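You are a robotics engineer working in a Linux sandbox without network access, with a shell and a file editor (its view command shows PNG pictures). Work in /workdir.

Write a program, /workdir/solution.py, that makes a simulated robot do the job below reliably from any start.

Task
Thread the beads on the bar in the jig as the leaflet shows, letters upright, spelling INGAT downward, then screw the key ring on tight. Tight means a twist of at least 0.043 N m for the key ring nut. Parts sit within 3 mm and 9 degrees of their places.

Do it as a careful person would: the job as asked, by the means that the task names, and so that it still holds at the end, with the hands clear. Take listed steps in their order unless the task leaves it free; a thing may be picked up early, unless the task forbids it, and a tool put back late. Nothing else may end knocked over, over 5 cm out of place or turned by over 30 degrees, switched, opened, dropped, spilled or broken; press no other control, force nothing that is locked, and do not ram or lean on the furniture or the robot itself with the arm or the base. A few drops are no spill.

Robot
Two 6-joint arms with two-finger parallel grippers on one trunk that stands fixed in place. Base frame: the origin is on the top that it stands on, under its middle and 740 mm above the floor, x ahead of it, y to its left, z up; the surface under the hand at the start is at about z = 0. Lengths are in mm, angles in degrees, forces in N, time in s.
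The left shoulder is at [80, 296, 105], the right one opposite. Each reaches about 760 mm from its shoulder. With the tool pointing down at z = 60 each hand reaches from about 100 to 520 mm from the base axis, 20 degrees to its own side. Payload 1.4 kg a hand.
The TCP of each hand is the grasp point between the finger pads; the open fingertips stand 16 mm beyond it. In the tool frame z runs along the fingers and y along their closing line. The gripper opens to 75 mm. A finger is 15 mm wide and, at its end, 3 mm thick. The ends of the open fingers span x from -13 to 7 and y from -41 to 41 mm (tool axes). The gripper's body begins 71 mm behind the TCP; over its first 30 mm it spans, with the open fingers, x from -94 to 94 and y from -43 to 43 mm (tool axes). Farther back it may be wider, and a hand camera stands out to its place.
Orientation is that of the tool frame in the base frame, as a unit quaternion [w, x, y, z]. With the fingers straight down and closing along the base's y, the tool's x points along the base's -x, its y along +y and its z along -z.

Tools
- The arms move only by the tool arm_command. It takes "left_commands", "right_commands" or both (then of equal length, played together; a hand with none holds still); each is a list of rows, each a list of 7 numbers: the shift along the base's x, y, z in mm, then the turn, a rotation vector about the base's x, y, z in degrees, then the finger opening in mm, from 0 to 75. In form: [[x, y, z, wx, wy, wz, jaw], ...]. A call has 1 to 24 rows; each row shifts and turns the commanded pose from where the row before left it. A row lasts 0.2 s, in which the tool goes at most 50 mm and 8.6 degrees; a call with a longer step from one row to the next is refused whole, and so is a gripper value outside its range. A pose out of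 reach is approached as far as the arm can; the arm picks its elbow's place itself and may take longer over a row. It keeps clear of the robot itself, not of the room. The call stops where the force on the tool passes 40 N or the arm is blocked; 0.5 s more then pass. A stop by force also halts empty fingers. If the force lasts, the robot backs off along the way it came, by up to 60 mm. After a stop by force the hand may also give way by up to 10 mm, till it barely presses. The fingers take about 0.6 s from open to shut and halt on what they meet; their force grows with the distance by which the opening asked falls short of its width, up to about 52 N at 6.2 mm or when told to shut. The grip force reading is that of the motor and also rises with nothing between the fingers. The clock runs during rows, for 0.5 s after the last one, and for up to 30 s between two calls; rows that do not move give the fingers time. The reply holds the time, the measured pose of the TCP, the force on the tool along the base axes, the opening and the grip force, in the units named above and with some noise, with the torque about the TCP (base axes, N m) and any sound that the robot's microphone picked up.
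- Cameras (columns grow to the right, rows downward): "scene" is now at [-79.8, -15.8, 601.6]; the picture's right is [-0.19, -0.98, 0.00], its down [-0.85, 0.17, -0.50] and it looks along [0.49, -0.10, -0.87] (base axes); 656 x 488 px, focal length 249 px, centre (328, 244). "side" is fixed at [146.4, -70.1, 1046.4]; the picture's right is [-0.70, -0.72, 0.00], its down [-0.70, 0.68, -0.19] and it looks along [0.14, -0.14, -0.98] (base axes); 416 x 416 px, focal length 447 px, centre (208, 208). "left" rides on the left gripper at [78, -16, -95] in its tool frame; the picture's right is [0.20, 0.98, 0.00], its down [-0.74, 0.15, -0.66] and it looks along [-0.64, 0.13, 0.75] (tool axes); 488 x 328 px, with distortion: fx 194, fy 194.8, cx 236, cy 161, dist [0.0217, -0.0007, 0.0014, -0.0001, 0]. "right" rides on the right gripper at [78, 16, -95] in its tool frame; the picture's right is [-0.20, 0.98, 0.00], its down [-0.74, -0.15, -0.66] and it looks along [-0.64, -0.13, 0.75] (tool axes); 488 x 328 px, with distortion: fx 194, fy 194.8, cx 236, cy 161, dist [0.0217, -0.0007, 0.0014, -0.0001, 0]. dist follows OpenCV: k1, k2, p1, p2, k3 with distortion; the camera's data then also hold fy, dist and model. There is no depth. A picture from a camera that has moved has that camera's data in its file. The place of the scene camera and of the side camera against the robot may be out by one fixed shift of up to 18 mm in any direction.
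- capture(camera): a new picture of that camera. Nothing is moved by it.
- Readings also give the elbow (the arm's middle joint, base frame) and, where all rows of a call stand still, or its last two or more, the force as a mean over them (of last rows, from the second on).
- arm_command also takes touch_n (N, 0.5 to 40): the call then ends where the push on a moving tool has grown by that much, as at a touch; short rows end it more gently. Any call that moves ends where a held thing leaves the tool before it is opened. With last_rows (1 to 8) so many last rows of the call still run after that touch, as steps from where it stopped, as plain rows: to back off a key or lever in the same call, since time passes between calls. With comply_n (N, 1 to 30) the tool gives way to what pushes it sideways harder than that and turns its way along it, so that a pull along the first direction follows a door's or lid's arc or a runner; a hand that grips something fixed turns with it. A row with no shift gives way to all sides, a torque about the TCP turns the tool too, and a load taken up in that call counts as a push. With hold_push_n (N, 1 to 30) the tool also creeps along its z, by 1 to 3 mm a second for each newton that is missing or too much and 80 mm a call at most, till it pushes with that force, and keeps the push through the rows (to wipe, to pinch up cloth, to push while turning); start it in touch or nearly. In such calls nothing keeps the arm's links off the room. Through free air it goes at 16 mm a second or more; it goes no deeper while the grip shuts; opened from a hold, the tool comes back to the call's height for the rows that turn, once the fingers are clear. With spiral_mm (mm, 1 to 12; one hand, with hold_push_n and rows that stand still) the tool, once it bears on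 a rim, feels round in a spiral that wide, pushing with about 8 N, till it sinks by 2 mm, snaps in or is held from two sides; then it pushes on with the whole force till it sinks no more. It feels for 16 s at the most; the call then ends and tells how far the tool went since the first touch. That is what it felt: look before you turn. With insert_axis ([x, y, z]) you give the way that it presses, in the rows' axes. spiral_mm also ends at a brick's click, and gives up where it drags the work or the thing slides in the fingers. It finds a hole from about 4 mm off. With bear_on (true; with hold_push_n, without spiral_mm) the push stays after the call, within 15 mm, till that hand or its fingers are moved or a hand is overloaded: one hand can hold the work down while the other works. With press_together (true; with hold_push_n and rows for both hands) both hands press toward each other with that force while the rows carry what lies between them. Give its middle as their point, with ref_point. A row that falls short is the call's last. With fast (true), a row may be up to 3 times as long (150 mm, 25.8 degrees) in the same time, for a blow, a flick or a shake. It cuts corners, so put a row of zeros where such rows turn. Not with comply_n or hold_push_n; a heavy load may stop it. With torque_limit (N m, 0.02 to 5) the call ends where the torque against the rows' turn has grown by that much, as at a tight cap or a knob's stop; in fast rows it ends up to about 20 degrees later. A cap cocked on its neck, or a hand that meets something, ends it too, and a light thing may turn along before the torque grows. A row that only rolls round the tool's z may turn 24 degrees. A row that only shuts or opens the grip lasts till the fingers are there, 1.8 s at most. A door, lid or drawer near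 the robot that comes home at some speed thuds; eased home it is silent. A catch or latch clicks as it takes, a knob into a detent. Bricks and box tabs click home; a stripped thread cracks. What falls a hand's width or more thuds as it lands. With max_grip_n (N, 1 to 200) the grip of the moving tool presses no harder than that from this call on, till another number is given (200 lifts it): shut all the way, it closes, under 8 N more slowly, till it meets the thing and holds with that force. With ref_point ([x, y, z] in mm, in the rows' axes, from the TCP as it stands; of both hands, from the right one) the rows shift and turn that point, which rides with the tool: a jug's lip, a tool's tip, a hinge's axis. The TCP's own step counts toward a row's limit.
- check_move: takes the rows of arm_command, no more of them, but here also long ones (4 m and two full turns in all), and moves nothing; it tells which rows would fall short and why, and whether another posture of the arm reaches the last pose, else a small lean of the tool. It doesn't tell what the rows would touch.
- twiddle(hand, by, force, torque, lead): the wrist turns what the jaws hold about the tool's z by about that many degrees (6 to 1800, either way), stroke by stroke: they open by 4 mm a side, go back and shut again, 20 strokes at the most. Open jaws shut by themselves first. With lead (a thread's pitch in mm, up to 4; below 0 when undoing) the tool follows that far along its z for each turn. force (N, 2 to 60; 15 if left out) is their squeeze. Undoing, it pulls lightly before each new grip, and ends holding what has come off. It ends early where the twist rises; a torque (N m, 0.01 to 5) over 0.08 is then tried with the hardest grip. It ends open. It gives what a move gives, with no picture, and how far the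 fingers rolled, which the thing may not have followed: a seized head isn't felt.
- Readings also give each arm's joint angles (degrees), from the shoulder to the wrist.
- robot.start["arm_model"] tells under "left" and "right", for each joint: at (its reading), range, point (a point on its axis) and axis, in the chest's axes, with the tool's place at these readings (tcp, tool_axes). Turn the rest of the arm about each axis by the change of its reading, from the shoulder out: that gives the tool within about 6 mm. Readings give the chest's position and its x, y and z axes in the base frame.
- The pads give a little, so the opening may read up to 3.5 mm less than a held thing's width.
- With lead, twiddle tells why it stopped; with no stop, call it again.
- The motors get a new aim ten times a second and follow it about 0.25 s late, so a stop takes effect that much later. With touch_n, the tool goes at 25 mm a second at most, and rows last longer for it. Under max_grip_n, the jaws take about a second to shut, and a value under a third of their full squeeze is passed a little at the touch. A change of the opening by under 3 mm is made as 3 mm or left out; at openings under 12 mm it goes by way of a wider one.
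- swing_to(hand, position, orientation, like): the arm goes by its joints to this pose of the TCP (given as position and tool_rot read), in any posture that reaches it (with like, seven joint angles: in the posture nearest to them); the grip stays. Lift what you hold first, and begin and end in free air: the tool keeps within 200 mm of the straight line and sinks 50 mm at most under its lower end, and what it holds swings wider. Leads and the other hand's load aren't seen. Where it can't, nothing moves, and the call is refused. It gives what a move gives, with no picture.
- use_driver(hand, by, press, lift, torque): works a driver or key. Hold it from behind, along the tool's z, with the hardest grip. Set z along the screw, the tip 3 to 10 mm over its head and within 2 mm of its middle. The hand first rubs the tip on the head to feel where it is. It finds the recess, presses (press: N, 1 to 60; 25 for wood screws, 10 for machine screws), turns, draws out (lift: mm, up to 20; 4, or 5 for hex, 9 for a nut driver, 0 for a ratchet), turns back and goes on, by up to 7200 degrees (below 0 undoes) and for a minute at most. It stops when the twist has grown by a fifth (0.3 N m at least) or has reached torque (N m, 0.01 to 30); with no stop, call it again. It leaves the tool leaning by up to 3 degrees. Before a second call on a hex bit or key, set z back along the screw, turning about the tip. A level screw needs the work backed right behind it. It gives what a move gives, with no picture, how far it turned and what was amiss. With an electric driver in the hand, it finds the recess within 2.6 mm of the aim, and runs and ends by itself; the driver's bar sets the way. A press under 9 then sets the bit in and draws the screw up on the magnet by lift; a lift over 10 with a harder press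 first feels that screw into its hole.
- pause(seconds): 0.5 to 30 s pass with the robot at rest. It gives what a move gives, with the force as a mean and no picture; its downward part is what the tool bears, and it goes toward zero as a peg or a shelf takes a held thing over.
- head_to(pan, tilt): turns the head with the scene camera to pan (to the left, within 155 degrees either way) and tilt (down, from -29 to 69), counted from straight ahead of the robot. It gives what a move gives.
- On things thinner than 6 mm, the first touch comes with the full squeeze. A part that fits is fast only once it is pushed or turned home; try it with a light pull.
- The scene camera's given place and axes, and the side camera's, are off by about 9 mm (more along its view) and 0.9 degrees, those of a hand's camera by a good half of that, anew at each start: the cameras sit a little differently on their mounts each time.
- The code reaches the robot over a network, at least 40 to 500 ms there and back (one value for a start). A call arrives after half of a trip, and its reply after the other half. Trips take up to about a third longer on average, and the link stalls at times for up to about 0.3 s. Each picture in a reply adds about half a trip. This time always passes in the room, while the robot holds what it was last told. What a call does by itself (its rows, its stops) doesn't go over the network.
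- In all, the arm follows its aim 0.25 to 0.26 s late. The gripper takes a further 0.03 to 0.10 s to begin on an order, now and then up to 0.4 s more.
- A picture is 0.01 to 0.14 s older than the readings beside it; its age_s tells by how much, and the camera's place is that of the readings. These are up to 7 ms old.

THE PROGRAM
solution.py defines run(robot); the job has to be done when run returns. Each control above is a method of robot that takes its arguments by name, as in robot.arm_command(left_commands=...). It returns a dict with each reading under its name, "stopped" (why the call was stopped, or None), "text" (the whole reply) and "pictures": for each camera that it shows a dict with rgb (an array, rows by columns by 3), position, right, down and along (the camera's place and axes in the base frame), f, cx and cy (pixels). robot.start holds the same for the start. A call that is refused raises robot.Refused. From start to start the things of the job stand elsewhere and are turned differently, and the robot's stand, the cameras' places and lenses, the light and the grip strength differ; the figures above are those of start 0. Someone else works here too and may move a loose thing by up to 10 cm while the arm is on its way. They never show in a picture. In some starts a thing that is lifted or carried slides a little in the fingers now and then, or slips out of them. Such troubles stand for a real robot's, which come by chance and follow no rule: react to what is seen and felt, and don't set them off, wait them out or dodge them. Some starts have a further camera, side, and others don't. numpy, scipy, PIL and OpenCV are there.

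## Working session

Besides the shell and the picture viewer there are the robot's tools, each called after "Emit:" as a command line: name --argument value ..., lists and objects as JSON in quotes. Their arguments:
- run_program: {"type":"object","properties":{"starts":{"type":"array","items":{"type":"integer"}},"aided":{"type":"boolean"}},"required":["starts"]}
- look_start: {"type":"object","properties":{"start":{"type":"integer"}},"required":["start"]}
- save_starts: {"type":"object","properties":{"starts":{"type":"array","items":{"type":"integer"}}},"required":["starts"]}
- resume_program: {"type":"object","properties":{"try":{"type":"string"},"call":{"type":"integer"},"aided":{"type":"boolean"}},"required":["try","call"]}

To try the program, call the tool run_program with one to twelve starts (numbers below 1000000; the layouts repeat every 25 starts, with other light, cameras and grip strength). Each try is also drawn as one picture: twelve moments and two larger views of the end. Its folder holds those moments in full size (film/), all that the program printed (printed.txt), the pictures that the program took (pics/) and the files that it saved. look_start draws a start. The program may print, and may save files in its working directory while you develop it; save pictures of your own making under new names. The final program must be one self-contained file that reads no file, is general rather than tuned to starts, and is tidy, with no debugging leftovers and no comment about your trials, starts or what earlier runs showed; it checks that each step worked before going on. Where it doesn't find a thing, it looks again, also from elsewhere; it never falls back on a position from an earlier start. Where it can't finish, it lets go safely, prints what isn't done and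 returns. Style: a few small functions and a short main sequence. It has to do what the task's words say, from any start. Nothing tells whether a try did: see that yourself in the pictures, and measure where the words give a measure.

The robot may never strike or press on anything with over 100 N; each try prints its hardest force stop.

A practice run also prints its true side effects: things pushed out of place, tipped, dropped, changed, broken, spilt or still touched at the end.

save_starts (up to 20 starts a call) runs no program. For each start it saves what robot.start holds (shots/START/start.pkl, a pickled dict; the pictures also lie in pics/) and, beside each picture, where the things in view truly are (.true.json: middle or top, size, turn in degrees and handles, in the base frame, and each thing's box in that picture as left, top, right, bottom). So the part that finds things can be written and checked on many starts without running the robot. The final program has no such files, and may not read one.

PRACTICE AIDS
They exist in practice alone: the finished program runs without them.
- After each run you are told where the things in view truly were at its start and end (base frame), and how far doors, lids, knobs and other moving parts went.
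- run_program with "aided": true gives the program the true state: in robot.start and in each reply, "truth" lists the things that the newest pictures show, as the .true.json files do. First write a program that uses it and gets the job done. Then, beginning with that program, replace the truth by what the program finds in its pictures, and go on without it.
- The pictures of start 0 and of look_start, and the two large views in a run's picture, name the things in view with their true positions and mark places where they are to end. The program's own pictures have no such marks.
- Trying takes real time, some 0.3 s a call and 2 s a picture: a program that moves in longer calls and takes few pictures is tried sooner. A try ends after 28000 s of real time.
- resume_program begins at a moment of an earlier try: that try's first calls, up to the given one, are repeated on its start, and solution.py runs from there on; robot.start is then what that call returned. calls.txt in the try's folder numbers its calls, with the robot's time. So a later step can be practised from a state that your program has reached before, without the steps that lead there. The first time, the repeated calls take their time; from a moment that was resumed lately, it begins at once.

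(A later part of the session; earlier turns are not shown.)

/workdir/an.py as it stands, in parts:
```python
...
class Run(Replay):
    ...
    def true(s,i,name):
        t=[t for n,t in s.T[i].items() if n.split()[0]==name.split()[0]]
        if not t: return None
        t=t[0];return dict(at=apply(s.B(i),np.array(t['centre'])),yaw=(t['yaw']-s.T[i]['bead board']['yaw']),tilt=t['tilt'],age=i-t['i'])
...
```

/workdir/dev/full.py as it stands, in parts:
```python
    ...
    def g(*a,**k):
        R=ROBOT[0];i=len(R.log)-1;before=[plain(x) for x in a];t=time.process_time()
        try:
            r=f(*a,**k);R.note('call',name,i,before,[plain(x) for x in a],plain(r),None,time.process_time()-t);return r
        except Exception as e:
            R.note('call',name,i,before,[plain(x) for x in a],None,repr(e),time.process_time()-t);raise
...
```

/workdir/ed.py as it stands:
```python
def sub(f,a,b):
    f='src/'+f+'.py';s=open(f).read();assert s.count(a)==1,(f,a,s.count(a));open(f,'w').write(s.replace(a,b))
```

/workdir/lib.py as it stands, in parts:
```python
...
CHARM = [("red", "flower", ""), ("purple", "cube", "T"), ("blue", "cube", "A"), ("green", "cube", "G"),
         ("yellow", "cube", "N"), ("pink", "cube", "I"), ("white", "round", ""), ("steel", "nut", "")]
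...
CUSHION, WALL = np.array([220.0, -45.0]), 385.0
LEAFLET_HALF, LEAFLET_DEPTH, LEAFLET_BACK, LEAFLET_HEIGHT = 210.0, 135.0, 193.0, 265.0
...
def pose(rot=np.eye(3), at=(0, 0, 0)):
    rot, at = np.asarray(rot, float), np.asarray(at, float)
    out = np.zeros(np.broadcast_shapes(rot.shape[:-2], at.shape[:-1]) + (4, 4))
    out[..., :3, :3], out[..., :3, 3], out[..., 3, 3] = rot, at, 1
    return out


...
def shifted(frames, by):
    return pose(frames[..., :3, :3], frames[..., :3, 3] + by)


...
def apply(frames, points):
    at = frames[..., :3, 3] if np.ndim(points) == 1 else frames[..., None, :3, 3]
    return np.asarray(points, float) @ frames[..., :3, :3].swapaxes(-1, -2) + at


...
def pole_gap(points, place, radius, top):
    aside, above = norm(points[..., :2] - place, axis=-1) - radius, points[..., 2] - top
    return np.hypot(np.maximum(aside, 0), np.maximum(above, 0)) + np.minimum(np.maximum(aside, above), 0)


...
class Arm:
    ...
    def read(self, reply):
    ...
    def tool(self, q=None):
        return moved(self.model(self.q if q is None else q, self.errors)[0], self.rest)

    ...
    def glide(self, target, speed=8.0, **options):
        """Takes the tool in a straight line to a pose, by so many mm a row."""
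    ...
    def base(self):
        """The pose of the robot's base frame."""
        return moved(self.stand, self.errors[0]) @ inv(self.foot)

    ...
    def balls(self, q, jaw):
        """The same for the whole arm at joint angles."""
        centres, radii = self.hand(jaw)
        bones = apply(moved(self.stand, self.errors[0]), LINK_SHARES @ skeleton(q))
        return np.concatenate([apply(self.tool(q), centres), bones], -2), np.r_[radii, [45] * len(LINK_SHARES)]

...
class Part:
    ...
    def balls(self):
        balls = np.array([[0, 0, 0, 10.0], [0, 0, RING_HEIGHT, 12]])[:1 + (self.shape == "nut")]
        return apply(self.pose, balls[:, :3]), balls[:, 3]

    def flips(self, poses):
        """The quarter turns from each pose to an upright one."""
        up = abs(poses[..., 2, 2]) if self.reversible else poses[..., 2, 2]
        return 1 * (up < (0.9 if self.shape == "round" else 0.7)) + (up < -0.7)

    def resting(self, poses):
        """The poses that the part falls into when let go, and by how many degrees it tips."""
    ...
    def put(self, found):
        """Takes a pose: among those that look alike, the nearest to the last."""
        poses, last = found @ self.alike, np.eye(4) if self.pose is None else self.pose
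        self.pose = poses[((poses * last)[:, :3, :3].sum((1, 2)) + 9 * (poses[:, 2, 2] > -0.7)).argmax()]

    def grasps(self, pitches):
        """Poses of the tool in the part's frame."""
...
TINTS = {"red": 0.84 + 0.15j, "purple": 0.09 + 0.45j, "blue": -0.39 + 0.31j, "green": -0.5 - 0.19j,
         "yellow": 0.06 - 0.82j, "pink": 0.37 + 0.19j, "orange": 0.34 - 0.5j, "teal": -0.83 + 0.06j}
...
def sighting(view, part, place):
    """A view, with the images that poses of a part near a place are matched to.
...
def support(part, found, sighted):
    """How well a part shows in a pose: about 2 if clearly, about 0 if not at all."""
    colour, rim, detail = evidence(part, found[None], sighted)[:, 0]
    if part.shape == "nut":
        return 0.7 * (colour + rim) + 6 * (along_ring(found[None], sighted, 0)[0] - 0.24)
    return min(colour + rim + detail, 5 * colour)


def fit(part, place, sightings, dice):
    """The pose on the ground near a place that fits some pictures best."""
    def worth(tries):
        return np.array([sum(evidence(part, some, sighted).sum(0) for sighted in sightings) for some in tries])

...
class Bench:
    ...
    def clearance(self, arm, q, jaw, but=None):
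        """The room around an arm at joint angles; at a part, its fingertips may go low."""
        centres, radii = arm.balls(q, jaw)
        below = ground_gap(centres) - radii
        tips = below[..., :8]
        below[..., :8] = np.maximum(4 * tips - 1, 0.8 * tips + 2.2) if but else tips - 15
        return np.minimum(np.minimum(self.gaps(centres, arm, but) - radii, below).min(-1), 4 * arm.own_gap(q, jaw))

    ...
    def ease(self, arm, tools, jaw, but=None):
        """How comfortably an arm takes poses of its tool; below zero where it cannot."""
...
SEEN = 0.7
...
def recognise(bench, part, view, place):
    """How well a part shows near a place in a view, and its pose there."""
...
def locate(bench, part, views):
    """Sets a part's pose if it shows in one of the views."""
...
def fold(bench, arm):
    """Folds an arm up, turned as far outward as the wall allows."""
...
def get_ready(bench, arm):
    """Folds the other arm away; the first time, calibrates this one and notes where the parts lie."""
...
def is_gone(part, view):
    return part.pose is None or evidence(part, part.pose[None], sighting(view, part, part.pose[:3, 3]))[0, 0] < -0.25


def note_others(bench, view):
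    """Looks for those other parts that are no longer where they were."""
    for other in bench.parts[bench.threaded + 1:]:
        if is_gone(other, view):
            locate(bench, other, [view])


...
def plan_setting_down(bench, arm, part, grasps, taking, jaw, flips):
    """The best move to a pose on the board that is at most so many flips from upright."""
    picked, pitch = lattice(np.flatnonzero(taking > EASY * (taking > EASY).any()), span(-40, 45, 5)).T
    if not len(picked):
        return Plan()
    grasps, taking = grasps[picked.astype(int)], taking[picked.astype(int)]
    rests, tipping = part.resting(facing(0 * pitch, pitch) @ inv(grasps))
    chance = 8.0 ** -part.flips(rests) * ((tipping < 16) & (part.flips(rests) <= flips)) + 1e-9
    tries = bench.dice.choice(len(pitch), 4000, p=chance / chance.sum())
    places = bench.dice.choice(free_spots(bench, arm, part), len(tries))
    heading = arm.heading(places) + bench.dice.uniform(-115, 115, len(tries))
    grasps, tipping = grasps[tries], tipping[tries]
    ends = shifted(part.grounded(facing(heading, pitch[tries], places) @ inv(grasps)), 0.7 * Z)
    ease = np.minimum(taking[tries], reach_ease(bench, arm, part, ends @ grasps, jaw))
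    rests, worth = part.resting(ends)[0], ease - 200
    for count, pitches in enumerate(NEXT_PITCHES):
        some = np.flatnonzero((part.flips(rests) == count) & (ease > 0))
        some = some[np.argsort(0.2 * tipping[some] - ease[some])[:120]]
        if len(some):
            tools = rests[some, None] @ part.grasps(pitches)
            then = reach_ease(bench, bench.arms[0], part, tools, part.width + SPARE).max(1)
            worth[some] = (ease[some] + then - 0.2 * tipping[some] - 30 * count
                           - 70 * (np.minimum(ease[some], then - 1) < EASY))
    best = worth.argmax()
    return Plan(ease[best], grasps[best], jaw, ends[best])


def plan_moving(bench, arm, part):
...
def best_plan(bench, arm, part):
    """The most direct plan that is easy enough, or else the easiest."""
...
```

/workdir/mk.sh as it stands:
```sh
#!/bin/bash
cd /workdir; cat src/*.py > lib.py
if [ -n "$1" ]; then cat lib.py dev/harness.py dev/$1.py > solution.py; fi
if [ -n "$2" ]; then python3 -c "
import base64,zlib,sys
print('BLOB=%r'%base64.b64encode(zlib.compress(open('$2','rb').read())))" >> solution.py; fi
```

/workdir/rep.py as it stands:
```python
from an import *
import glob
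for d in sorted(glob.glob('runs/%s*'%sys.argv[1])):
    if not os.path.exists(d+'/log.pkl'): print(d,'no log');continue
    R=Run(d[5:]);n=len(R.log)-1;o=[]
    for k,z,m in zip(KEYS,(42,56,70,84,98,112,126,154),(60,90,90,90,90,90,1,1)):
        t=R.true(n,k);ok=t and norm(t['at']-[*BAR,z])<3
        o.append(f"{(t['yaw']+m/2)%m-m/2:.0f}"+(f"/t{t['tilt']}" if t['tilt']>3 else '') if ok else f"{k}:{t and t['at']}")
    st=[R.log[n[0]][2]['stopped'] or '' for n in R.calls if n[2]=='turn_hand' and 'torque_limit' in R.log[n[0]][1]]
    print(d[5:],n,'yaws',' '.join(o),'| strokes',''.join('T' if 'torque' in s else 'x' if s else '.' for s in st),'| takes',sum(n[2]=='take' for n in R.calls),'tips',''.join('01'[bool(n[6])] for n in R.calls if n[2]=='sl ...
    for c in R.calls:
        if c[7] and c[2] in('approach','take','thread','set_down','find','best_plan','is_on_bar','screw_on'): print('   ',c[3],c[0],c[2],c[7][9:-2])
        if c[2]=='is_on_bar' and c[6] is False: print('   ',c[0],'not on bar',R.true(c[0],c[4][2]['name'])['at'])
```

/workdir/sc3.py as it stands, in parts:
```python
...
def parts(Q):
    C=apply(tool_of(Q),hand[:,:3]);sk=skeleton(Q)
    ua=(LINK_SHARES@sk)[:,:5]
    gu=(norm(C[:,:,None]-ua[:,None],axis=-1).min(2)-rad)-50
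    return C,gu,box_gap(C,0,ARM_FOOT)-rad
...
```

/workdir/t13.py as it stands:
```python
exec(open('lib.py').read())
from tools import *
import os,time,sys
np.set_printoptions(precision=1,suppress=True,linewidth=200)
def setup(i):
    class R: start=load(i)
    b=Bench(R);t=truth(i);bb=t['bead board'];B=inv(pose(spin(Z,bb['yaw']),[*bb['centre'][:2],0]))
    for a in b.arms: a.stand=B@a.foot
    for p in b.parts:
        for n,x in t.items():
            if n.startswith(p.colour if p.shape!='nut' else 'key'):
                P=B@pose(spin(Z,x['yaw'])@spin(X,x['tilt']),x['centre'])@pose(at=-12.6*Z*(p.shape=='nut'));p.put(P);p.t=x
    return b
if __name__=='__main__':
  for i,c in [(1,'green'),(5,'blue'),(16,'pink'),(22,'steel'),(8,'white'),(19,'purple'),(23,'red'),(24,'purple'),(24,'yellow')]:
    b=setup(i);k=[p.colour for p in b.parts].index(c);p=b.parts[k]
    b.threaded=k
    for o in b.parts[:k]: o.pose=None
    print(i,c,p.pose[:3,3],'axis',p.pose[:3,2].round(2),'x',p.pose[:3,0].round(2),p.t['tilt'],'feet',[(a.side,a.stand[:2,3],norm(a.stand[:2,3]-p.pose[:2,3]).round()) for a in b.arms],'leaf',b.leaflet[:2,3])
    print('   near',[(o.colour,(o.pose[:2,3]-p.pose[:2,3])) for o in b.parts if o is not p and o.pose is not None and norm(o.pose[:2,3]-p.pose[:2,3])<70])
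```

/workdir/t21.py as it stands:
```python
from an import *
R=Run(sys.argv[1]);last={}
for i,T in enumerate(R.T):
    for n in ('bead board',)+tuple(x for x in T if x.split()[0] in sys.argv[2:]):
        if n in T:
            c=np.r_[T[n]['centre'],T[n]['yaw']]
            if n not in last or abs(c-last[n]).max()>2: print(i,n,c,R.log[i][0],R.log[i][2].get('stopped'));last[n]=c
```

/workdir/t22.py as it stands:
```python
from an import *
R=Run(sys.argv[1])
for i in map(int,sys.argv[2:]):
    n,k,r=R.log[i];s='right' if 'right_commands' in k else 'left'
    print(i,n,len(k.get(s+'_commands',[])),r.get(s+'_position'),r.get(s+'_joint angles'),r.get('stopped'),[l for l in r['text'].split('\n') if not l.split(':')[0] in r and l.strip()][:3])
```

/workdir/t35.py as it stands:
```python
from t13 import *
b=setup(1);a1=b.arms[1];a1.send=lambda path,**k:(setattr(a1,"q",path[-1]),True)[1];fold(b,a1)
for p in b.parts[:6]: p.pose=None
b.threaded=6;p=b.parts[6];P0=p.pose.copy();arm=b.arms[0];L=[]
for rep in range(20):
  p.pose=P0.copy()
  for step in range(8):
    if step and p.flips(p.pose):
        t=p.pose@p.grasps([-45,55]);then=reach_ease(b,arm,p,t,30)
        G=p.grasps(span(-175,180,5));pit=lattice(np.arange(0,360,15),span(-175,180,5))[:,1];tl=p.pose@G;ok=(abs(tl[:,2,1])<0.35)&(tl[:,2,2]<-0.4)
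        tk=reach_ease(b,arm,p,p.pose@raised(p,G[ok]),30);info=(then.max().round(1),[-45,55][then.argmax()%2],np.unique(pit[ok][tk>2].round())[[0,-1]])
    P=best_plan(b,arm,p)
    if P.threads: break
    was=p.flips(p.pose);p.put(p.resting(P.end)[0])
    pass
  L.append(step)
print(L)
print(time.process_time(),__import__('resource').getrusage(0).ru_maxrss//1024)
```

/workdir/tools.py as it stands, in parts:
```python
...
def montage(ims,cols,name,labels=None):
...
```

```bash
cd /workdir && export OMP_NUM_THREADS=1; sed -i "s/bench.dice.choice(len(pitch), [0-9]*,/bench.dice.choice(len(pitch), 1500,/; s/ease\[some\])\[:[0-9]*\]/ease[some])[:60]/" src/70_plan.py; ./mk.sh; cat > t37.py <<'E'
import re
src=open('lib.py').read().replace("    best = worth.argmax()\n","""    best = worth.argmax()
    up=part.flips(rests)==0
    if part.flips(part.pose) and not up[best]: print('up',up.sum(),'ease',np.sort(ease[up])[-3:],'taking',np.sort(taking[tries][up])[-3:],'worth',worth[up].max() if up.any() else 0,'best',worth[best].round(),ease[best].round(1),'at',part.pose[:2,3],(part.pose[:2,2]*100).round())
""")
exec(open('t13.py').read().split("if __name__")[0].replace("open('lib.py').read()","src"))
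b=setup(1);a1=b.arms[1];a1.send=lambda path,**k:(setattr(a1,"q",path[-1]),True)[1];fold(b,a1)
for p in b.parts[:6]: p.pose=None
b.threaded=6;p=b.parts[6];P0=p.pose.copy();arm=b.arms[0];print(arm.stand[:2,3])
for rep in range(10):
  p.pose=P0.copy()
  for step in range(8):
    P=best_plan(b,arm,p)
    if P.threads: break
    p.put(p.resting(P.end)[0])
E
python3 t37.py
```

```text
[   0.7 -344.4]
up 0 ease [] taking [] worth 0 best -19.0 2.9 at [ -20.5 -129.4] [-49.  85.]
up 0 ease [] taking [] worth 0 best -19.0 2.9 at [ -20.5 -129.4] [-49.  85.]
up 0 ease [] taking [] worth 0 best -19.0 2.9 at [ -20.5 -129.4] [-49.  85.]
up 0 ease [] taking [] worth 0 best -19.0 2.9 at [ -20.5 -129.4] [-49.  85.]
up 702 ease [8. 8. 8.] taking [8. 8. 8.] worth -162.05103931186397 best -14.0 8.0 at [-199.2  -34.1] [63. 78.]
up 0 ease [] taking [] worth 0 best -19.0 2.9 at [ -20.5 -129.4] [-49.  85.]
up 0 ease [] taking [] worth 0 best -19.0 2.9 at [ -20.5 -129.4] [-49.  85.]
up 0 ease [] taking [] worth 0 best -19.0 2.9 at [ -20.5 -129.4] [-49.  85.]
up 670 ease [8. 8. 8.] taking [8. 8. 8.] worth -162.0534873082007 best -14.0 8.0 at [-119.2  -34.1] [70. 71.]
up 0 ease [] taking [] worth 0 best -19.0 2.9 at [ -20.5 -129.4] [-49.  85.]
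up 0 ease [] taking [] worth 0 best -19.0 2.9 at [ -20.5 -129.4] [-49.  85.]
up 0 ease [] taking [] worth 0 best -19.0 2.9 at [ -20.5 -129.4] [-49.  85.]
up 581 ease [8. 8. 8.] taking [8. 8. 8.] worth -162.05097989527715 best -14.0 8.0 at [-159.3  -34.2] [78. 63.]
```

```bash
cd /workdir && export OMP_NUM_THREADS=1; python3 - <<'E'
from ed import sub
sub('70_plan',"ease[some])[:60]]","ease[some])[:40]]")
sub('70_plan',"            tools = rests[some, None] @ part.grasps(pitches)\n","            tools = rests[some, None] @ part.grasps(np.r_[pitches, np.add(pitches, 180)])\n")
E
./mk.sh full; python3 t35.py; python3 lint.py; sed -n '/^def plan_setting_down/,/^def plan_moving/p' lib.py | sed -n 14,26p
```

```text
[2, 2, 2, 2, 2, 2, 2, 2, 2, 2, 2, 2, 2, 2, 2, 2, 2, 2, 2, 2]
19.815022605 220
once: []
attrs never read set()
undefined {'trouble'}
1561 lines; >120: [] >110: 15
blank runs []
    ease = np.minimum(taking[tries], reach_ease(bench, arm, part, ends @ grasps, jaw))
    rests, worth = part.resting(ends)[0], ease - 200
    for count, pitches in enumerate(NEXT_PITCHES):
        some = np.flatnonzero((part.flips(rests) == count) & (ease > 0))
        some = some[np.argsort(0.2 * tipping[some] - ease[some])[:40]]
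        if len(some):
            tools = rests[some, None] @ part.grasps(np.r_[pitches, np.add(pitches, 180)])
            then = reach_ease(bench, bench.arms[0], part, tools, part.width + SPARE).max(1)
            worth[some] = (ease[some] + then - 0.2 * tipping[some] - 30 * count
                           - 70 * (np.minimum(ease[some], then - 1) < EASY))
    best = worth.argmax()
    return Plan(ease[best], grasps[best], jaw, ends[best])
```

```bash
cd /workdir && export OMP_NUM_THREADS=1; python3 - <<'E'
from ed import sub
sub('70_plan',"part.grasps(np.r_[pitches, np.add(pitches, 180)])","part.grasps(np.union1d(pitches, np.add(pitches, 180 * part.reversible)))")
E
./mk.sh full; python3 lint.py; python3 t35.py
```

```text
once: []
attrs never read set()
undefined {'trouble'}
1561 lines; >120: [] >110: 16
blank runs []
[2, 2, 2, 2, 2, 2, 2, 2, 2, 2, 2, 2, 2, 2, 2, 2, 2, 2, 2, 2]
19.06064873 219
```

Emit:
run_program --starts '[164,166,151,156]' --aided true

```text
start 164: the program ran to its end; ended at 1320 s after 515 calls; force stops 0; side effects: none; picture: runs/045_start164/film.png
truly, at the start (base frame, mm): red flower bead middle [476.0, -288.0, 15.0], turned -21.0 degrees; purple letter bead middle [170.0, -175.0, 7.0], turned 106.0 degrees; blue letter bead middle [254.0, -210.0, 15.0], turned -118.0 degrees; green letter bead middle [471.0, -109.0, 7.0], turned -64.0 degrees; yellow letter bead middle [427.0, -344.0, 15.0], turned -3.0 degrees; pink letter bead middle [383.0, -197.0, 15.0], turned 123.0 degrees; white round bead middle [234.0, -121.0, 15.0], turned -60.0 degrees; key ring nut middle [460.0, -159.0, 15.0], turned -71.0 degrees; teal letter bead middle [477.0, -237.0, 15.0], turned -55.0 degrees; charm bar middle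 [318.0, -170.0, 76.0], turned -45.0 degrees; bead board middle [332.0, -156.0, 15.0], turned -45.0 degrees; orange letter bead middle [301.0, -53.0, 15.0], turned -48.0 degrees; bead charm leaflet middle [509.0, 31.0, 133.0], turned -46.0 degrees
truly, at the end (base frame, mm): red flower bead middle [318.0, -170.0, 42.0], turned -53.0 degrees; purple letter bead middle [318.0, -170.0, 56.0], turned 40.0 degrees; blue letter bead middle [319.0, -170.0, 70.0], turned -48.0 degrees; green letter bead middle [319.0, -170.0, 84.0], turned -48.0 degrees; pink letter bead middle [318.0, -170.0, 112.0], turned -141.0 degrees; white round bead middle [318.0, -170.0, 126.0], turned -70.0 degrees; key ring nut middle [318.0, -170.0, 154.0], turned -167.0 degrees; charm bar middle [318.0, -170.0, 76.0], turned -48.0 degrees; bead board middle [332.0, -156.0, 15.0], turned -45.0 degrees; orange letter bead middle [301.0, -53.0, 15.0], turned -48.0 degrees; bead charm leaflet middle [509.0, 31.0, 133.0], turned -46.0 degrees; teal letter bead middle [477.0, -237.0, 15.0], turned -55.0 degrees
Trying again: the fingers do not close well on the white bead.
The beads are on the bar and the key ring is tight.
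calls 516 cpu 192 MB 277

start 166: the program ran to its end; ended at 1194 s after 457 calls; force stops 0; side effects: none; picture: runs/045_start166/film.png
truly, at the start (base frame, mm): red flower bead middle [141.0, -33.0, 15.0], turned 126.0 degrees; purple letter bead middle [436.0, 220.0, 15.0], turned -7.0 degrees; blue letter bead middle [373.0, 13.0, 15.0], turned -62.0 degrees; green letter bead middle [349.0, 134.0, 15.0], turned -33.0 degrees; yellow letter bead middle [396.0, 225.0, 15.0], turned 24.0 degrees; pink letter bead middle [251.0, 81.0, 15.0], turned 151.0 degrees; white round bead middle [495.0, 43.0, 7.0], turned 109.0 degrees; key ring nut middle [60.0, -100.0, 15.0], turned 15.0 degrees; orange letter bead middle [407.0, 88.0, 15.0], turned -138.0 degrees; teal letter bead middle [223.0, -88.0, 15.0], turned -145.0 degrees; charm bar middle [290.0, 71.0, 76.0], turned -135.0 degrees; bead board middle [304.0, 57.0, 15.0], turned -135.0 degrees; bead charm leaflet middle [551.0, -89.0, 133.0], turned -129.0 degrees
truly, at the end (base frame, mm): red flower bead middle [290.0, 71.0, 42.0], turned 162.0 degrees; purple letter bead middle [290.0, 70.0, 56.0], turned -47.0 degrees; blue letter bead middle [290.0, 71.0, 70.0], turned 40.0 degrees; green letter bead middle [289.0, 70.0, 84.0], turned -49.0 degrees; yellow letter bead middle [290.0, 70.0, 98.0], turned 41.0 degrees; pink letter bead middle [290.0, 70.0, 112.0], turned 131.0 degrees; white round bead middle [290.0, 71.0, 126.0], turned -11.0 degrees; key ring nut middle [290.0, 71.0, 154.0], turned -46.0 degrees; charm bar middle [290.0, 71.0, 76.0], turned -138.0 degrees; teal letter bead middle [223.0, -88.0, 15.0], turned -145.0 degrees; bead board middle [304.0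, 57.0, 15.0], turned -135.0 degrees; orange letter bead middle [407.0, 88.0, 15.0], turned -138.0 degrees
The beads are on the bar and the key ring is tight.
calls 458 cpu 190 MB 278

start 151: the simulator could not run this start; take another

start 156: the program ran to its end; ended at 1349 s after 468 calls; force stops 0; side effects: none; picture: runs/045_start156/film.png
truly, at the start (base frame, mm): red flower bead middle [518.0, -394.0, 15.0], turned -44.0 degrees; purple letter bead middle [182.0, 33.0, 7.0], turned 173.0 degrees; blue letter bead middle [536.0, -351.0, 15.0], turned -101.0 degrees; green letter bead middle [336.0, -56.0, 11.0], turned -87.0 degrees; yellow letter bead middle [247.0, -20.0, 15.0], turned 106.0 degrees; pink letter bead middle [177.0, -252.0, 7.0], turned -118.0 degrees; white round bead middle [349.0, -355.0, 15.0], turned 132.0 degrees; key ring nut middle [222.0, -227.0, 15.0], turned 1.0 degrees; charm bar middle [318.0, -240.0, 76.0], turned -45.0 degrees; teal letter bead middle [477.0, -308.0, 15.0], turned -55.0 degrees; bead board middle [332.0, -226.0, 15.0], turned -45.0 degrees; orange letter bead middle [301.0, -124.0, 15.0], turned -48.0 degrees; bead charm leaflet middle [480.0, 3.0, 133.0], turned -46.0 degrees
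truly, at the end (base frame, mm): red flower bead middle [319.0, -240.0, 42.0], turned -53.0 degrees; blue letter bead middle [318.0, -240.0, 70.0], turned -45.0 degrees; green letter bead middle [318.0, -240.0, 84.0], turned -136.0 degrees; yellow letter bead middle [318.0, -240.0, 98.0], turned 136.0 degrees; pink letter bead middle [318.0, -240.0, 112.0], turned 135.0 degrees; white round bead middle [349.0, -355.0, 15.0], turned 132.0 degrees; key ring nut middle [224.0, -227.0, 15.0], turned 1.0 degrees; charm bar middle [318.0, -240.0, 76.0], turned -45.0 degrees; bead board middle [332.0, -226.0, 15.0], turned -45.0 degrees; bead charm leaflet middle [471.0, 0.0, 133.0], turned -43.0 degrees; orange letter bead middle [301.0, -124.0, 15.0], turned -48.0 degrees; teal letter bead middle [477.0, -308.0, 15.0], turned -55.0 degrees
Trying again: the green bead does not lie still.
Trying again: the fingers do not get around the green bead.
Trying again: there is no way to take the white bead.
Trying again: there is no way to take the white bead.
Trying again: there is no way to take the white bead.
Trying again: there is no way to take the white bead.
Trying again: there is no way to take the white bead.
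Trying again: there is no way to take the white bead.
Trying again: there is no way to take the white bead.
Trying again: there is no way to take the white bead.
Trying again: there is no way to take the white bead.
Trying again: there is no way to take the white bead.
Trying again: there is no way to take the white bead.
Trying again: there is no way to take the white bead.
Trying again: there is no way to take the white bead.
Trying again: there is no way to take the white bead.
Trying again: there is no way to take the white bead.
Trying again: there is no way to take the white bead.
Not done (the white bead does not get to the bar). Still to be put on: white bead, key ring.
calls 469 cpu 199 MB 324
```

```bash
cd /workdir && export OMP_NUM_THREADS=1; ls runs/045_start151 runs/045_start151/pics 2>&1 | head -5; python3 rep.py 045 | uniq -f 2 | cut -c1-150| head -20; sed -i "s/for n in ('bead board',)/for n in ('bead board','bead charm leaflet')/" t21.py; python3 t21.py 045_start156 white key; python3 an.py 045_start156 300 350 recognise,examine,locate,best_plan,approach,take,find | cut -c1-170 | head -40
```

```text
ls: cannot access 'runs/045_start151': No such file or directory
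ls: cannot access 'runs/045_start151/pics': No such file or directory
045_start156 468 yaws -8 2 0 -1 1 0 white:[103.2 -79.2  15. ] key:[-75.7 -77.1  15. ] | strokes  | takes 11 tips 111111
    160 172 take the fingers do not get around the green bead
    364 364 best_plan there is no way to take the white bead
045_start164 515 yaws -8 -5 -3 -3 3 -6 0 0 | strokes ............TT | takes 14 tips 11111111
    289 291 take the fingers do not close well on the white bead
045_start166 457 yaws -3 -2 -5 -4 -4 -4 0/t180 0 | strokes ............TT | takes 11 tips 11111111
0 bead board [ 332. -226.   15.  -45.] start None
0 bead charm leaflet [480.   3. 133. -46.] start None
0 white round bead [ 349. -355.   15.  132.] start None
0 key ring nut [ 222. -227.   15.    1.] start None
1 bead charm leaflet [466.  -4. 133. -42.] arm_command None
161 bead charm leaflet [469.  -2. 133. -43.] arm_command None
309-309F recognise pink bead 1.9 [ -92.5 -127.4    7. ] e[-1.2  0.6  0. ] tilt 0/0 dyaw -2 
309-309F examine pink bead True [ -92.5 -127.4    7. ] e[-1.2  0.6  0. ] tilt 0/0 dyaw -2 
312-312F recognise pink bead 2.2 [ -92.  -127.5    7. ] e[-0.8  0.5 -0. ] tilt 0/0 dyaw 2 
312-312F examine pink bead True [ -92.3 -127.3    7. ] e[-1.1  0.7 -0. ] tilt 0/0 dyaw 1 
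306-312F find pink bead None [ -92.3 -127.3    7. ] e[-1.1  0.7 -0. ] tilt 0/0 dyaw 1 
312-312F best_plan ease 6.0 threads False jaw 25.033890073953426 
314-314F recognise pink bead 2.4 [ -92.1 -127.3    7. ] e[-0.9  0.7 -0. ] tilt 0/0 dyaw -2 
314-314F examine pink bead True [ -92.2 -127.4    7. ] e[-1.   0.6 -0. ] tilt 0/0 dyaw 1 
316-316u recognise pink bead 2.4 [ -92.1 -126.8    7. ] e[-0.8  1.2  0. ] tilt 0/0 dyaw -1 
316-316u examine pink bead True [ -92.2 -127.2    7. ] e[-1.   0.8 -0. ] tilt 0/0 dyaw 1 
312-316u approach pink bead True [ -92.2 -127.2    7. ] e[-1.   0.8 -0. ] tilt 0/0 dyaw 1 
316-320 take None jaw 13.8 held [-2.5  0.  17.2] e[ 1.5 -3.  -0.3] tilt 0/1 dyaw -9 true [ -93.3 -103.    48. ] 
331-331F recognise pink bead 3.0 [-173.3   81.7   15. ] e[-0.8 -0.3  0. ] tilt 0/0 dyaw -1 
331-331F examine pink bead True [-173.3   81.7   15. ] e[-0.8 -0.3  0. ] tilt 0/0 dyaw -1 
334-334F recognise pink bead 3.1 [-173.4   81.9   15. ] e[-0.8 -0.2  0. ] tilt 0/0 dyaw 0 
334-334F examine pink bead True [-173.3   81.7   15. ] e[-0.8 -0.3  0. ] tilt 0/0 dyaw -1 
329-334F find pink bead None [-173.3   81.7   15. ] e[-0.8 -0.3  0. ] tilt 0/0 dyaw -1 
334-334F best_plan ease 8.0 threads True jaw 27.0 
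336-336F recognise pink bead 3.1 [-173.3   81.7   15. ] e[-0.8 -0.3 -0. ] tilt 0/0 dyaw 1 
336-336F examine pink bead True [-173.3   81.7   15. ] e[-0.8 -0.3 -0. ] tilt 0/0 dyaw 1 
338-338F recognise pink bead 2.8 [-173.3   81.7   15. ] e[-0.8 -0.3  0. ] tilt 0/0 dyaw -0 
338-338F examine pink bead True [-173.4   81.7   15. ] e[-0.8 -0.3  0. ] tilt 0/0 dyaw 1 
334-338F approach pink bead True [-173.4   81.7   15. ] e[-0.8 -0.3  0. ] tilt 0/0 dyaw 1 
338-345 take None jaw 13.8 held [ 1.1  0.  13.1] e[-1.3 -0.2 -0.6] tilt 0/0 dyaw -0 true [-171.8  102.7   56. ] 
```

```bash
cd /workdir && export OMP_NUM_THREADS=1; python3 an.py 045_start156 355 385 recognise,examine,locate,best_plan,approach,take,find | cut -c1-170 | head -24; python3 an.py 045_start156 0 45 locate,recognise | grep -i "white\|key" | cut -c1-170; python3 t22.py 045_start156 1 2 3 | cut -c1-200; python3 - <<'E'
from an import *
R=Run('045_start156');s=R.log[0][2];print(s['left_position'],s['left_joint angles'],s['right_position'])
ims=[cv2.resize(s['pictures'][k]['rgb'],(488,364)) for k in('scene','left')]+[cv2.resize(cv2.imread('runs/045_start156/film/00_0s.png')[...,::-1],(488,364))]
montage(ims,3,'m')
E
```

```text
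362-362F recognise white bead 2.3 [102.7 -78.9  15. ] e[-0.5  0.3 -0. ] tilt 0/0 dyaw -36 
362-362F examine white bead True [102.7 -78.9  15. ] e[-0.5  0.3 -0. ] tilt 0/0 dyaw 9 
364-364F recognise white bead 2.4 [102.7 -78.8  15. ] e[-0.5  0.4  0. ] tilt 0/0 dyaw -8 
364-364F examine white bead True [102.7 -78.9  15. ] e[-0.6  0.3  0. ] tilt 0/0 dyaw 7 
359-364F find white bead None [102.7 -78.9  15. ] e[-0.6  0.3  0. ] tilt 0/0 dyaw 7 
364-364F best_plan  Trouble('there is no way to take the white bead')
369-369F recognise white bead 2.3 [102.7 -78.8  15. ] e[-0.5  0.4  0. ] tilt 0/0 dyaw -13 
369-369F examine white bead True [102.7 -78.8  15. ] e[-0.5  0.4  0. ] tilt 0/0 dyaw 2 
371-371F recognise white bead 2.3 [102.7 -78.7  15. ] e[-0.5  0.4  0. ] tilt 0/0 dyaw -7 
371-371F examine white bead True [102.7 -78.8  15. ] e[-0.5  0.4  0. ] tilt 0/0 dyaw -5 
366-371F find white bead None [102.7 -78.8  15. ] e[-0.5  0.4  0. ] tilt 0/0 dyaw -5 
371-371F best_plan  Trouble('there is no way to take the white bead')
375-375F recognise white bead 2.3 [102.7 -78.9  15. ] e[-0.6  0.3  0. ] tilt 0/0 dyaw 22 
375-375F examine white bead True [102.7 -78.9  15. ] e[-0.6  0.3  0. ] tilt 0/0 dyaw -8 
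378-378F recognise white bead 2.3 [102.7 -78.8  15. ] e[-0.5  0.4 -0. ] tilt 0/0 dyaw 17 
378-378F examine white bead True [102.6 -78.8  15. ] e[-0.6  0.4  0. ] tilt 0/0 dyaw -13 
373-378F find white bead None [102.6 -78.8  15. ] e[-0.6  0.4  0. ] tilt 0/0 dyaw -13 
378-378F best_plan  Trouble('there is no way to take the white bead')
382-382F recognise white bead 2.3 [102.6 -78.9  15. ] e[-0.6  0.3  0. ] tilt 0/0 dyaw -25 
382-382F examine white bead True [102.6 -78.9  15. ] e[-0.6  0.3  0. ] tilt 0/0 dyaw -10 
385-385F recognise white bead 2.3 [102.6 -78.7  15. ] e[-0.6  0.5  0. ] tilt 0/0 dyaw -37 
385-385F examine white bead True [102.7 -78.8  15. ] e[-0.6  0.4  0. ] tilt 0/0 dyaw -17 
380-385F find white bead None [102.7 -78.8  15. ] e[-0.6  0.4  0. ] tilt 0/0 dyaw -17 
385-385F best_plan  Trouble('there is no way to take the white bead')
20-20F recognise white bead -2.7 [-261.8  155.5    8.5] e[-365.1  234.7   -6.5] tilt 80/0 dyaw 12 
20-20F recognise white bead 2.2 [102.7 -79.   15. ] e[-0.6  0.2 -0. ] tilt 0/0 dyaw 13 
20-20F locate white bead True [102.7 -79.   15. ] e[-0.6  0.2 -0. ] tilt 0/0 dyaw -2 
20-20F recognise key ring -1.4 [-250.4  165.6    9.3] e[-170.6  254.3   -5.7] tilt 90/90 dyaw -66 
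20-20F recognise key ring 0.7 [102.9 -78.5  14.8] e[169.8   7.1  -0.2] tilt 90/90 dyaw -0 
20-20F recognise key ring 0.6 [103.1 -78.4  14.8] e[170.    7.3  -0.2] tilt 90/90 dyaw -1 
20-20F recognise key ring 0.4 [-188.4  157.     6.8] e[-124.8  231.9   -8.2] tilt 90/90 dyaw 54 
20-20F recognise key ring 0.4 [-156.9  158.3    9.3] e[-93.6 235.   -5.7] tilt 90/90 dyaw 45 
20-20F recognise key ring 0.7 [-165.2  156.7    9.3] e[-101.8  233.2   -5.7] tilt 90/90 dyaw 46 
20-20F recognise key ring 0.9 [-134.5  158.5    9.3] e[-71.2 235.4  -5.7] tilt 90/90 dyaw 45 
20-20F recognise key ring 1.0 [102.5 -79.8  15. ] e[178.2  -2.8  12.3] tilt 0/90 dyaw 88 
20-20F locate key ring True [102.5 -79.8  15. ] e[178.2  -2.8  12.3] tilt 0/90 dyaw 88 
1 arm_command 14 [215.9, 243.9, 182.6] [19.7, -25.3, 0.0, 110.0, 80.2, 89.9, 0.0] None []
2 arm_command 20 [259.1, -246.4, 190.3] [15.8, -10.8, 0.0, 98.4, 83.7, 91.8, 3.3] None []
3 capture 0 None None None []
[298.3, 240.8, 124.2] [11.5, 4.0, 0.0, 100.7, 75.8, 89.1, 10.6] [398.0, -293.8, 119.2]
```

View /workdir/tmp/m.png

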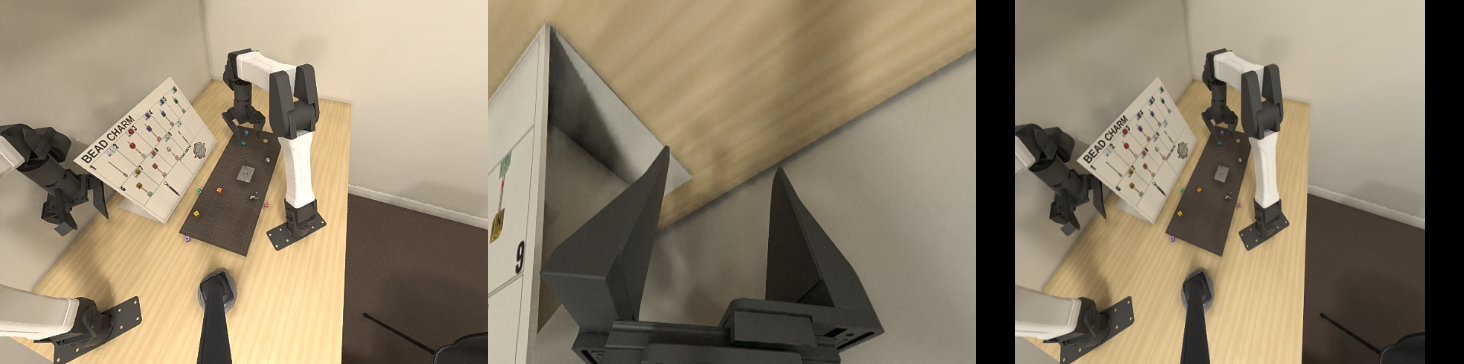

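```bash
cd /workdir && export OMP_NUM_THREADS=1; cat > t38.py <<'E'
from an import *
import glob
for d in sorted(glob.glob('runs/0*')):
    if d[5:8]<sys.argv[1] or not os.path.exists(d+'/log.pkl'): continue
    R=Run(d[5:]);last={};o=[]
    for i,T in enumerate(R.T):
        for n in ('bead board','bead charm leaflet','orange letter bead','teal letter bead'):
            if n in T:
                c=np.r_[T[n]['centre'][:2],T[n]['yaw']]
                if n[0] in 'ot': c=np.r_[R.true(i,n)['at'][:2],R.true(i,n)['yaw']/2] if T[n]['i']==T['bead board']['i'] else last.get(n,c*np.nan)
                if n in last and abs(c-last[n]).max()>2.5: o.append(f"{i} {n.split()[-1 if n[0]=='b' else 0]} {(c-last[n]).round().tolist()}")
                if n not in last or not abs(c-last[n]).max()<=2.5: last[n]=c
    if o: print(d[5:],'; '.join(o))
E
python3 t38.py 036; cat > t39.py <<'E'
from t13 import *
for i in sorted(map(int,os.listdir('shots'))):
    b=setup(i)
    for p in b.parts: p.pose=None
    print(i,[(a.side[0],round(float(b.clearance(a,a.q,75)))) for a in b.arms],end=' | ')
E
python3 t39.py
```

```text
040_start129 112 orange [-4.0, 0.0, 0.0]
044_start141 187 board [5.0, -5.0, 1.0]
045_start156 1 leaflet [-14.0, -7.0, 4.0]; 161 leaflet [3.0, 2.0, -1.0]
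0 [('r', 63), ('l', -34)] | 1 [('l', 77), ('r', 4)] | 2 [('r', 50), ('l', -31)] | 3 [('l', 71), ('r', 34)] | 4 [('l', 69), ('r', 31)] | 5 [('r', 60), ('l', 24)] | 6 [('r', 63), ('l', -33)] | 7 [('r', 49), ('l', 2)] | 8 [('r', 49), ('l', -8)] | 9 [('r', 50), ('l', -29)] | 10 [('r', 80), ('l', -31)] | 12 [('l', 25), ('r', 88)] | 13 [('r', 50), ('l', -31)] | 14 [('r', 79), ('l', 2)] | 15 [('r', 80), ('l', -29)] | 16 [('l', 70), ('r', 10)] | 17 [('r', 80), ('l', -34)] | 19 [('r', 81), ('l', 24)] | 20 [('r', 79), ('l', 15)] | 21 [('r', 50), ('l', -48)] | 22 [('r', 79), ('l', 2)] | 23 [('r', 60), ('l', 24)] | 24 [('r', 63), ('l', -33)] | 25 [('r', 64), ('l', -33)] | 26 [('l', 77), ('r', 3)] | 36 [('r', 50), ('l', -29)] | 
```

```bash
cd /workdir && export OMP_NUM_THREADS=1; cat > t39.py <<'E'
from t13 import *
def leafgap(b,a,q):
    c,r=a.balls(q,75);x,y,z=np.moveaxis(apply(inv(b.leaflet),c),-1,0);lean=np.arctan2(LEAFLET_DEPTH,LEAFLET_HEIGHT)
    return (np.maximum.reduce([z*np.sin(lean)-y*np.cos(lean),abs(x)-LEAFLET_HALF,z-LEAFLET_HEIGHT,y-LEAFLET_BACK+0.2*z])-r).min(-1),(WALL-c[...,1]-r).min(-1)
for i in sorted(map(int,os.listdir('shots'))):
    b=setup(i)
    for p in b.parts: p.pose=None
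    a=b.arms[1];P=[a.q]
    def send(path,**k): P.extend(path);a.q=path[-1];return True
    a.send=send
    if 'back_off' in globals(): back_off(b,a)
    n=len(P);way=(a.tool()-a.tool(P[0]))[:3,3]
    fold(b,a);Q=np.vstack([np.linspace(p,q,20) for p,q in zip(P,P[1:])]);g,w=leafgap(b,a,Q)
    if min(g.min(),w.min())<20: print(i,a.side[0],'leaf start %.0f min %.0f wall start %.0f min %.0f'%(g[0],g.min(),w[0],w.min()),way,'then leaf %.0f'%g[20*(n-1):].min())
E
python3 t39.py
```

```text
0 l leaf start 71 min 71 wall start -34 min -34 [0. 0. 0.] then leaf 71
1 r leaf start 8 min 8 wall start 24 min 24 [0. 0. 0.] then leaf 8
2 l leaf start -3 min -3 wall start -31 min -31 [0. 0. 0.] then leaf -3
6 l leaf start -20 min -20 wall start -33 min -33 [0. 0. 0.] then leaf -20
7 l leaf start 72 min 72 wall start 2 min 2 [0. 0. 0.] then leaf 72
8 l leaf start 1 min 1 wall start 16 min 16 [0. 0. 0.] then leaf 1
9 l leaf start -4 min -4 wall start -29 min -29 [0. 0. 0.] then leaf -4
10 l leaf start -24 min -24 wall start -31 min -31 [0. 0. 0.] then leaf -24
13 l leaf start 46 min 46 wall start -31 min -31 [0. 0. 0.] then leaf 46
14 l leaf start 40 min 40 wall start 2 min 2 [0. 0. 0.] then leaf 40
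15 l leaf start -21 min -21 wall start -29 min -29 [0. 0. 0.] then leaf -21
16 r leaf start 15 min 15 wall start 23 min 23 [0. 0. 0.] then leaf 15
17 l leaf start 19 min 19 wall start -34 min -34 [0. 0. 0.] then leaf 19
20 l leaf start 44 min 44 wall start 15 min 15 [0. 0. 0.] then leaf 44
21 l leaf start -39 min -39 wall start -31 min -31 [0. 0. 0.] then leaf -39
22 l leaf start 35 min 35 wall start 2 min 2 [0. 0. 0.] then leaf 35
24 l leaf start 59 min 59 wall start -33 min -33 [0. 0. 0.] then leaf 59
25 l leaf start 80 min 80 wall start -33 min -33 [0. 0. 0.] then leaf 80
26 r leaf start 7 min 7 wall start 24 min 24 [0. 0. 0.] then leaf 7
36 l leaf start -3 min -3 wall start -29 min -29 [0. 0. 0.] then leaf -3
```

```bash
cd /workdir && export OMP_NUM_THREADS=1; python3 - <<'E'
from ed import sub
sub('60_bench','''    def gaps(self, points, arm, but=None):
        """The distances from points to all that an arm must not touch, but for one part."""
        other, from_base = self.other(arm), apply(inv(arm.base()), points)
        x, y, z = np.moveaxis(apply(inv(self.leaflet), points), -1, 0)
        lean = np.arctan2(LEAFLET_DEPTH, LEAFLET_HEIGHT)
        gaps = [np.maximum.reduce([z * np.sin(lean) - y * np.cos(lean), abs(x) - LEAFLET_HALF - 5,
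                                   z - LEAFLET_HEIGHT, y - LEAFLET_BACK + 0.2 * z]) - 4,
                WALL - points[..., 1],
                pole_gap(points, CUSHION, 11, 18),
''','''    def leaflet_gap(self, points):
        x, y, z = np.moveaxis(apply(inv(self.leaflet), points), -1, 0)
        lean = np.arctan2(LEAFLET_DEPTH, LEAFLET_HEIGHT)
        return np.maximum.reduce([z * np.sin(lean) - y * np.cos(lean), abs(x) - LEAFLET_HALF - 5,
                                  z - LEAFLET_HEIGHT, y - LEAFLET_BACK + 0.2 * z]) - 4

    def gaps(self, points, arm, but=None):
        """The distances from points to all that an arm must not touch, but for one part."""
        other, from_base = self.other(arm), apply(inv(arm.base()), points)
        gaps = [self.leaflet_gap(points), WALL - points[..., 1], pole_gap(points, CUSHION, 11, 18),
''')
sub('65_find','''def fold(bench, arm):
''','''def leave_leaflet(bench, arm):
    """Draws a hand that stands close beside the leaflet out sideways, so that it cannot hook its edge."""
    centres, radii = arm.balls(arm.q, arm.jaw)
    if (bench.leaflet_gap(centres) - radii).min() < 0:
        outward = X * np.sign((arm.tool() - bench.leaflet)[0, 3])
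        arm.glide(shifted(arm.tool(), 70 * outward + 30 * Z))


def fold(bench, arm):
''')
sub('90_main','''        get_ready(bench, bench.arms[0])
''','''        for arm in bench.arms:
            leave_leaflet(bench, arm)
        get_ready(bench, bench.arms[0])
''')
sub('65_find','''def recognise(bench, part, view, place):
    """How well a part shows near a place in a view, and its pose there."""
    sighted = sighting(view, part, place)
    found = fit(part, place, [sighted], bench.dice)
    shows = support(part, found, sighted)
    if part.colour == "white" and SEEN < shows < 1.5:
        shows *= recognise(bench, bench.parts[len(CHARM) - 1], view, place)[0] < 1.5
    return shows, found
''','''def recognise(bench, part, view, place):
    """How well a part shows near a place in a view, and its pose there. Of pale parts, the likelier wins."""
    def match(one):
        sighted = sighting(view, one, place)
        found = fit(one, place, [sighted], bench.dice)
        return support(one, found, sighted), found

    shows, found = match(part)
    if part.colour not in TINTS and SEEN < shows < 2:
        rivals = [one for one in bench.parts[bench.threaded:] if one.colour not in TINTS and one is not part]
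        shows *= all(match(one)[0] < max(shows, 1.5) for one in rivals)
    return shows, found
''')
sub('65_find','''def note_others(bench, view):
    """Looks for those other parts that are no longer where they were."""
    for other in bench.parts[bench.threaded + 1:]:
        if is_gone(other, view):
            locate(bench, other, [view])
''','''def note_others(bench, part, view):
    """Looks for those other parts that are no longer where they were, or cannot be since this one lies there."""
    for other in bench.parts[bench.threaded + 1:]:
        if is_gone(other, view):
            locate(bench, other, [view])
        if other.pose is not None and cdist(other.balls()[0], part.balls()[0]).min() < 9:
            other.pose = None
''')
sub('65_find',"note_others(bench, view)","note_others(bench, part, view)")
E
./mk.sh full; python3 lint.py; sed -i "s/if 'back_off' in globals(): back_off(b,a)/leave_leaflet(b,a)/" t39.py; python3 t39.py | grep -v "\[0. 0. 0.\]"
```

```text
once: []
attrs never read set()
undefined {'trouble'}
1578 lines; >120: [] >110: 17
blank runs []
2 l leaf start -3 min -3 wall start -31 min -31 [-70.  -0.  30.] then leaf 52
6 l leaf start -20 min -20 wall start -33 min -33 [-70.  -0.  30.] then leaf 46
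8 l leaf start 1 min 1 wall start 16 min 16 [-70.  -0.  30.] then leaf 71
9 l leaf start -4 min -4 wall start -29 min -29 [-70.  -0.  30.] then leaf 66
10 l leaf start -24 min -24 wall start -31 min -31 [-70.  -0.  30.] then leaf 31
15 l leaf start -21 min -21 wall start -29 min -29 [-70.  -0.  30.] then leaf 27
21 l leaf start -39 min -39 wall start -31 min -31 [-70.  -0.  30.] then leaf -1
36 l leaf start -3 min -3 wall start -29 min -30 [-70.  -0.  30.] then leaf 67
```

```bash
cd /workdir && export OMP_NUM_THREADS=1; cat > t40.py <<'E'
from an import *
import glob,collections
S=collections.defaultdict(list);G=[]
for d in sorted(glob.glob('runs/0*')):
    if d[5:8]<sys.argv[1] or not os.path.exists(d+'/log.pkl'): continue
    R=Run(d[5:]);rec=[c for c in R.calls if c[2]=='recognise']
    for c in R.calls:
        if c[2]=='inspect' and c[6]:
            p=c[5][2];k=p['name'].split()[0]
            if k=='key' and d[5:8]<'041': continue
            s=[r[6][0] for r in rec if c[3]<=r[0]<=c[0] and r[4][1]['name']==p['name']]
            S[k].append((round(max(s),2),round(s[-1],2),d[5:],c[0]))
    for r in rec:
        k=r[4][1]['name'].split()[0];t=R.true(r[0],k)
        if r[6][0]>0.7 and d[5:8]>='041' and t and t['age']==0 and norm(t['at']-r[6][1][:3,3])>25: G.append((k,round(r[6][0],1),r[6][1][:2,3].round().tolist(),d[5:],r[0]))
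for k,v in S.items(): print(k,len(v),np.percentile([x[0] for x in v],[10,50]),[tuple(map(str,x)) for x in sorted(v)[:3]])
print(len(G));print(*sorted(G,key=lambda g:-g[1])[:12],sep='\n')
E
python3 t40.py 037
```

```text
Traceback (most recent call last):
  File "/workdir/t40.py", line 9, in <module>
    p=c[5][2];k=p['name'].split()[0]
      ~~~~^^^
IndexError: list index out of range
```

```bash
cd /workdir && export OMP_NUM_THREADS=1; sed -i "s/p=c\[5\]\[2\];/p=[x for x in c[5] if isinstance(x,dict) and 'name' in x][0];/" t40.py; python3 t40.py 039
```

```text
red 33 [1.8 2.1] [('1.59', '1.59', '041_start129', '89'), ('1.69', '1.66', '041_start129', '68'), ('1.76', '1.76', '041_start129', '113')]
purple 38 [2.4 3.1] [('2.21', '2.06', '040_start131', '78'), ('2.24', '2.18', '040_start131', '52'), ('2.36', '2.26', '040_start127', '57')]
blue 32 [2.7 3.2] [('1.96', '1.63', '040_start130', '106'), ('2.56', '2.48', '040_start130', '133'), ('2.56', '2.56', '041_start133', '87')]
green 44 [1.8 3. ] [('1.6', '1.6', '045_start156', '139'), ('1.61', '1.41', '045_start156', '155'), ('1.78', '1.78', '040_start131', '219')]
yellow 27 [3.1 3.5] [('2.91', '2.86', '044_start141', '149'), ('2.91', '2.91', '040_start130', '224'), ('3.02', '3.02', '039_start122', '143')]
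pink 33 [2.7 3. ] [('2.16', '2.16', '045_start156', '312'), ('2.38', '2.38', '040_start131', '379'), ('2.45', '2.42', '045_start166', '177')]
white 44 [1.6 2.3] [('1.41', '1.27', '039_start116', '387'), ('1.52', '1.5', '045_start166', '229'), ('1.53', '1.22', '041_start133', '226')]
key 43 [2.7 3.2] [('1.87', '1.27', '045_start166', '263'), ('2.24', '1.45', '044_start141', '306'), ('2.52', '2.52', '045_start166', '317')]
21
('key', np.float64(1.6), [104.0, -84.0], '045_start156', 197)
('key', np.float64(1.4), [82.0, -15.0], '043_start146', 20)
('key', np.float64(1.3), [121.0, -46.0], '043_start149', 20)
('key', np.float64(1.3), [-98.0, -45.0], '045_start164', 20)
('key', np.float64(1.2), [44.0, 50.0], '041_start129', 20)
('key', np.float64(1.2), [84.0, -15.0], '043_start146', 20)
('key', np.float64(1.1), [-108.0, 6.0], '041_start132', 20)
('key', np.float64(1.1), [-107.0, 6.0], '041_start132', 20)
('key', np.float64(1.1), [120.0, -45.0], '043_start149', 20)
('key', np.float64(1.1), [121.0, -45.0], '043_start149', 20)
('key', np.float64(1.1), [-96.0, -45.0], '045_start164', 20)
('key', np.float64(1.0), [-182.0, -80.0], '043_start138', 21)
```

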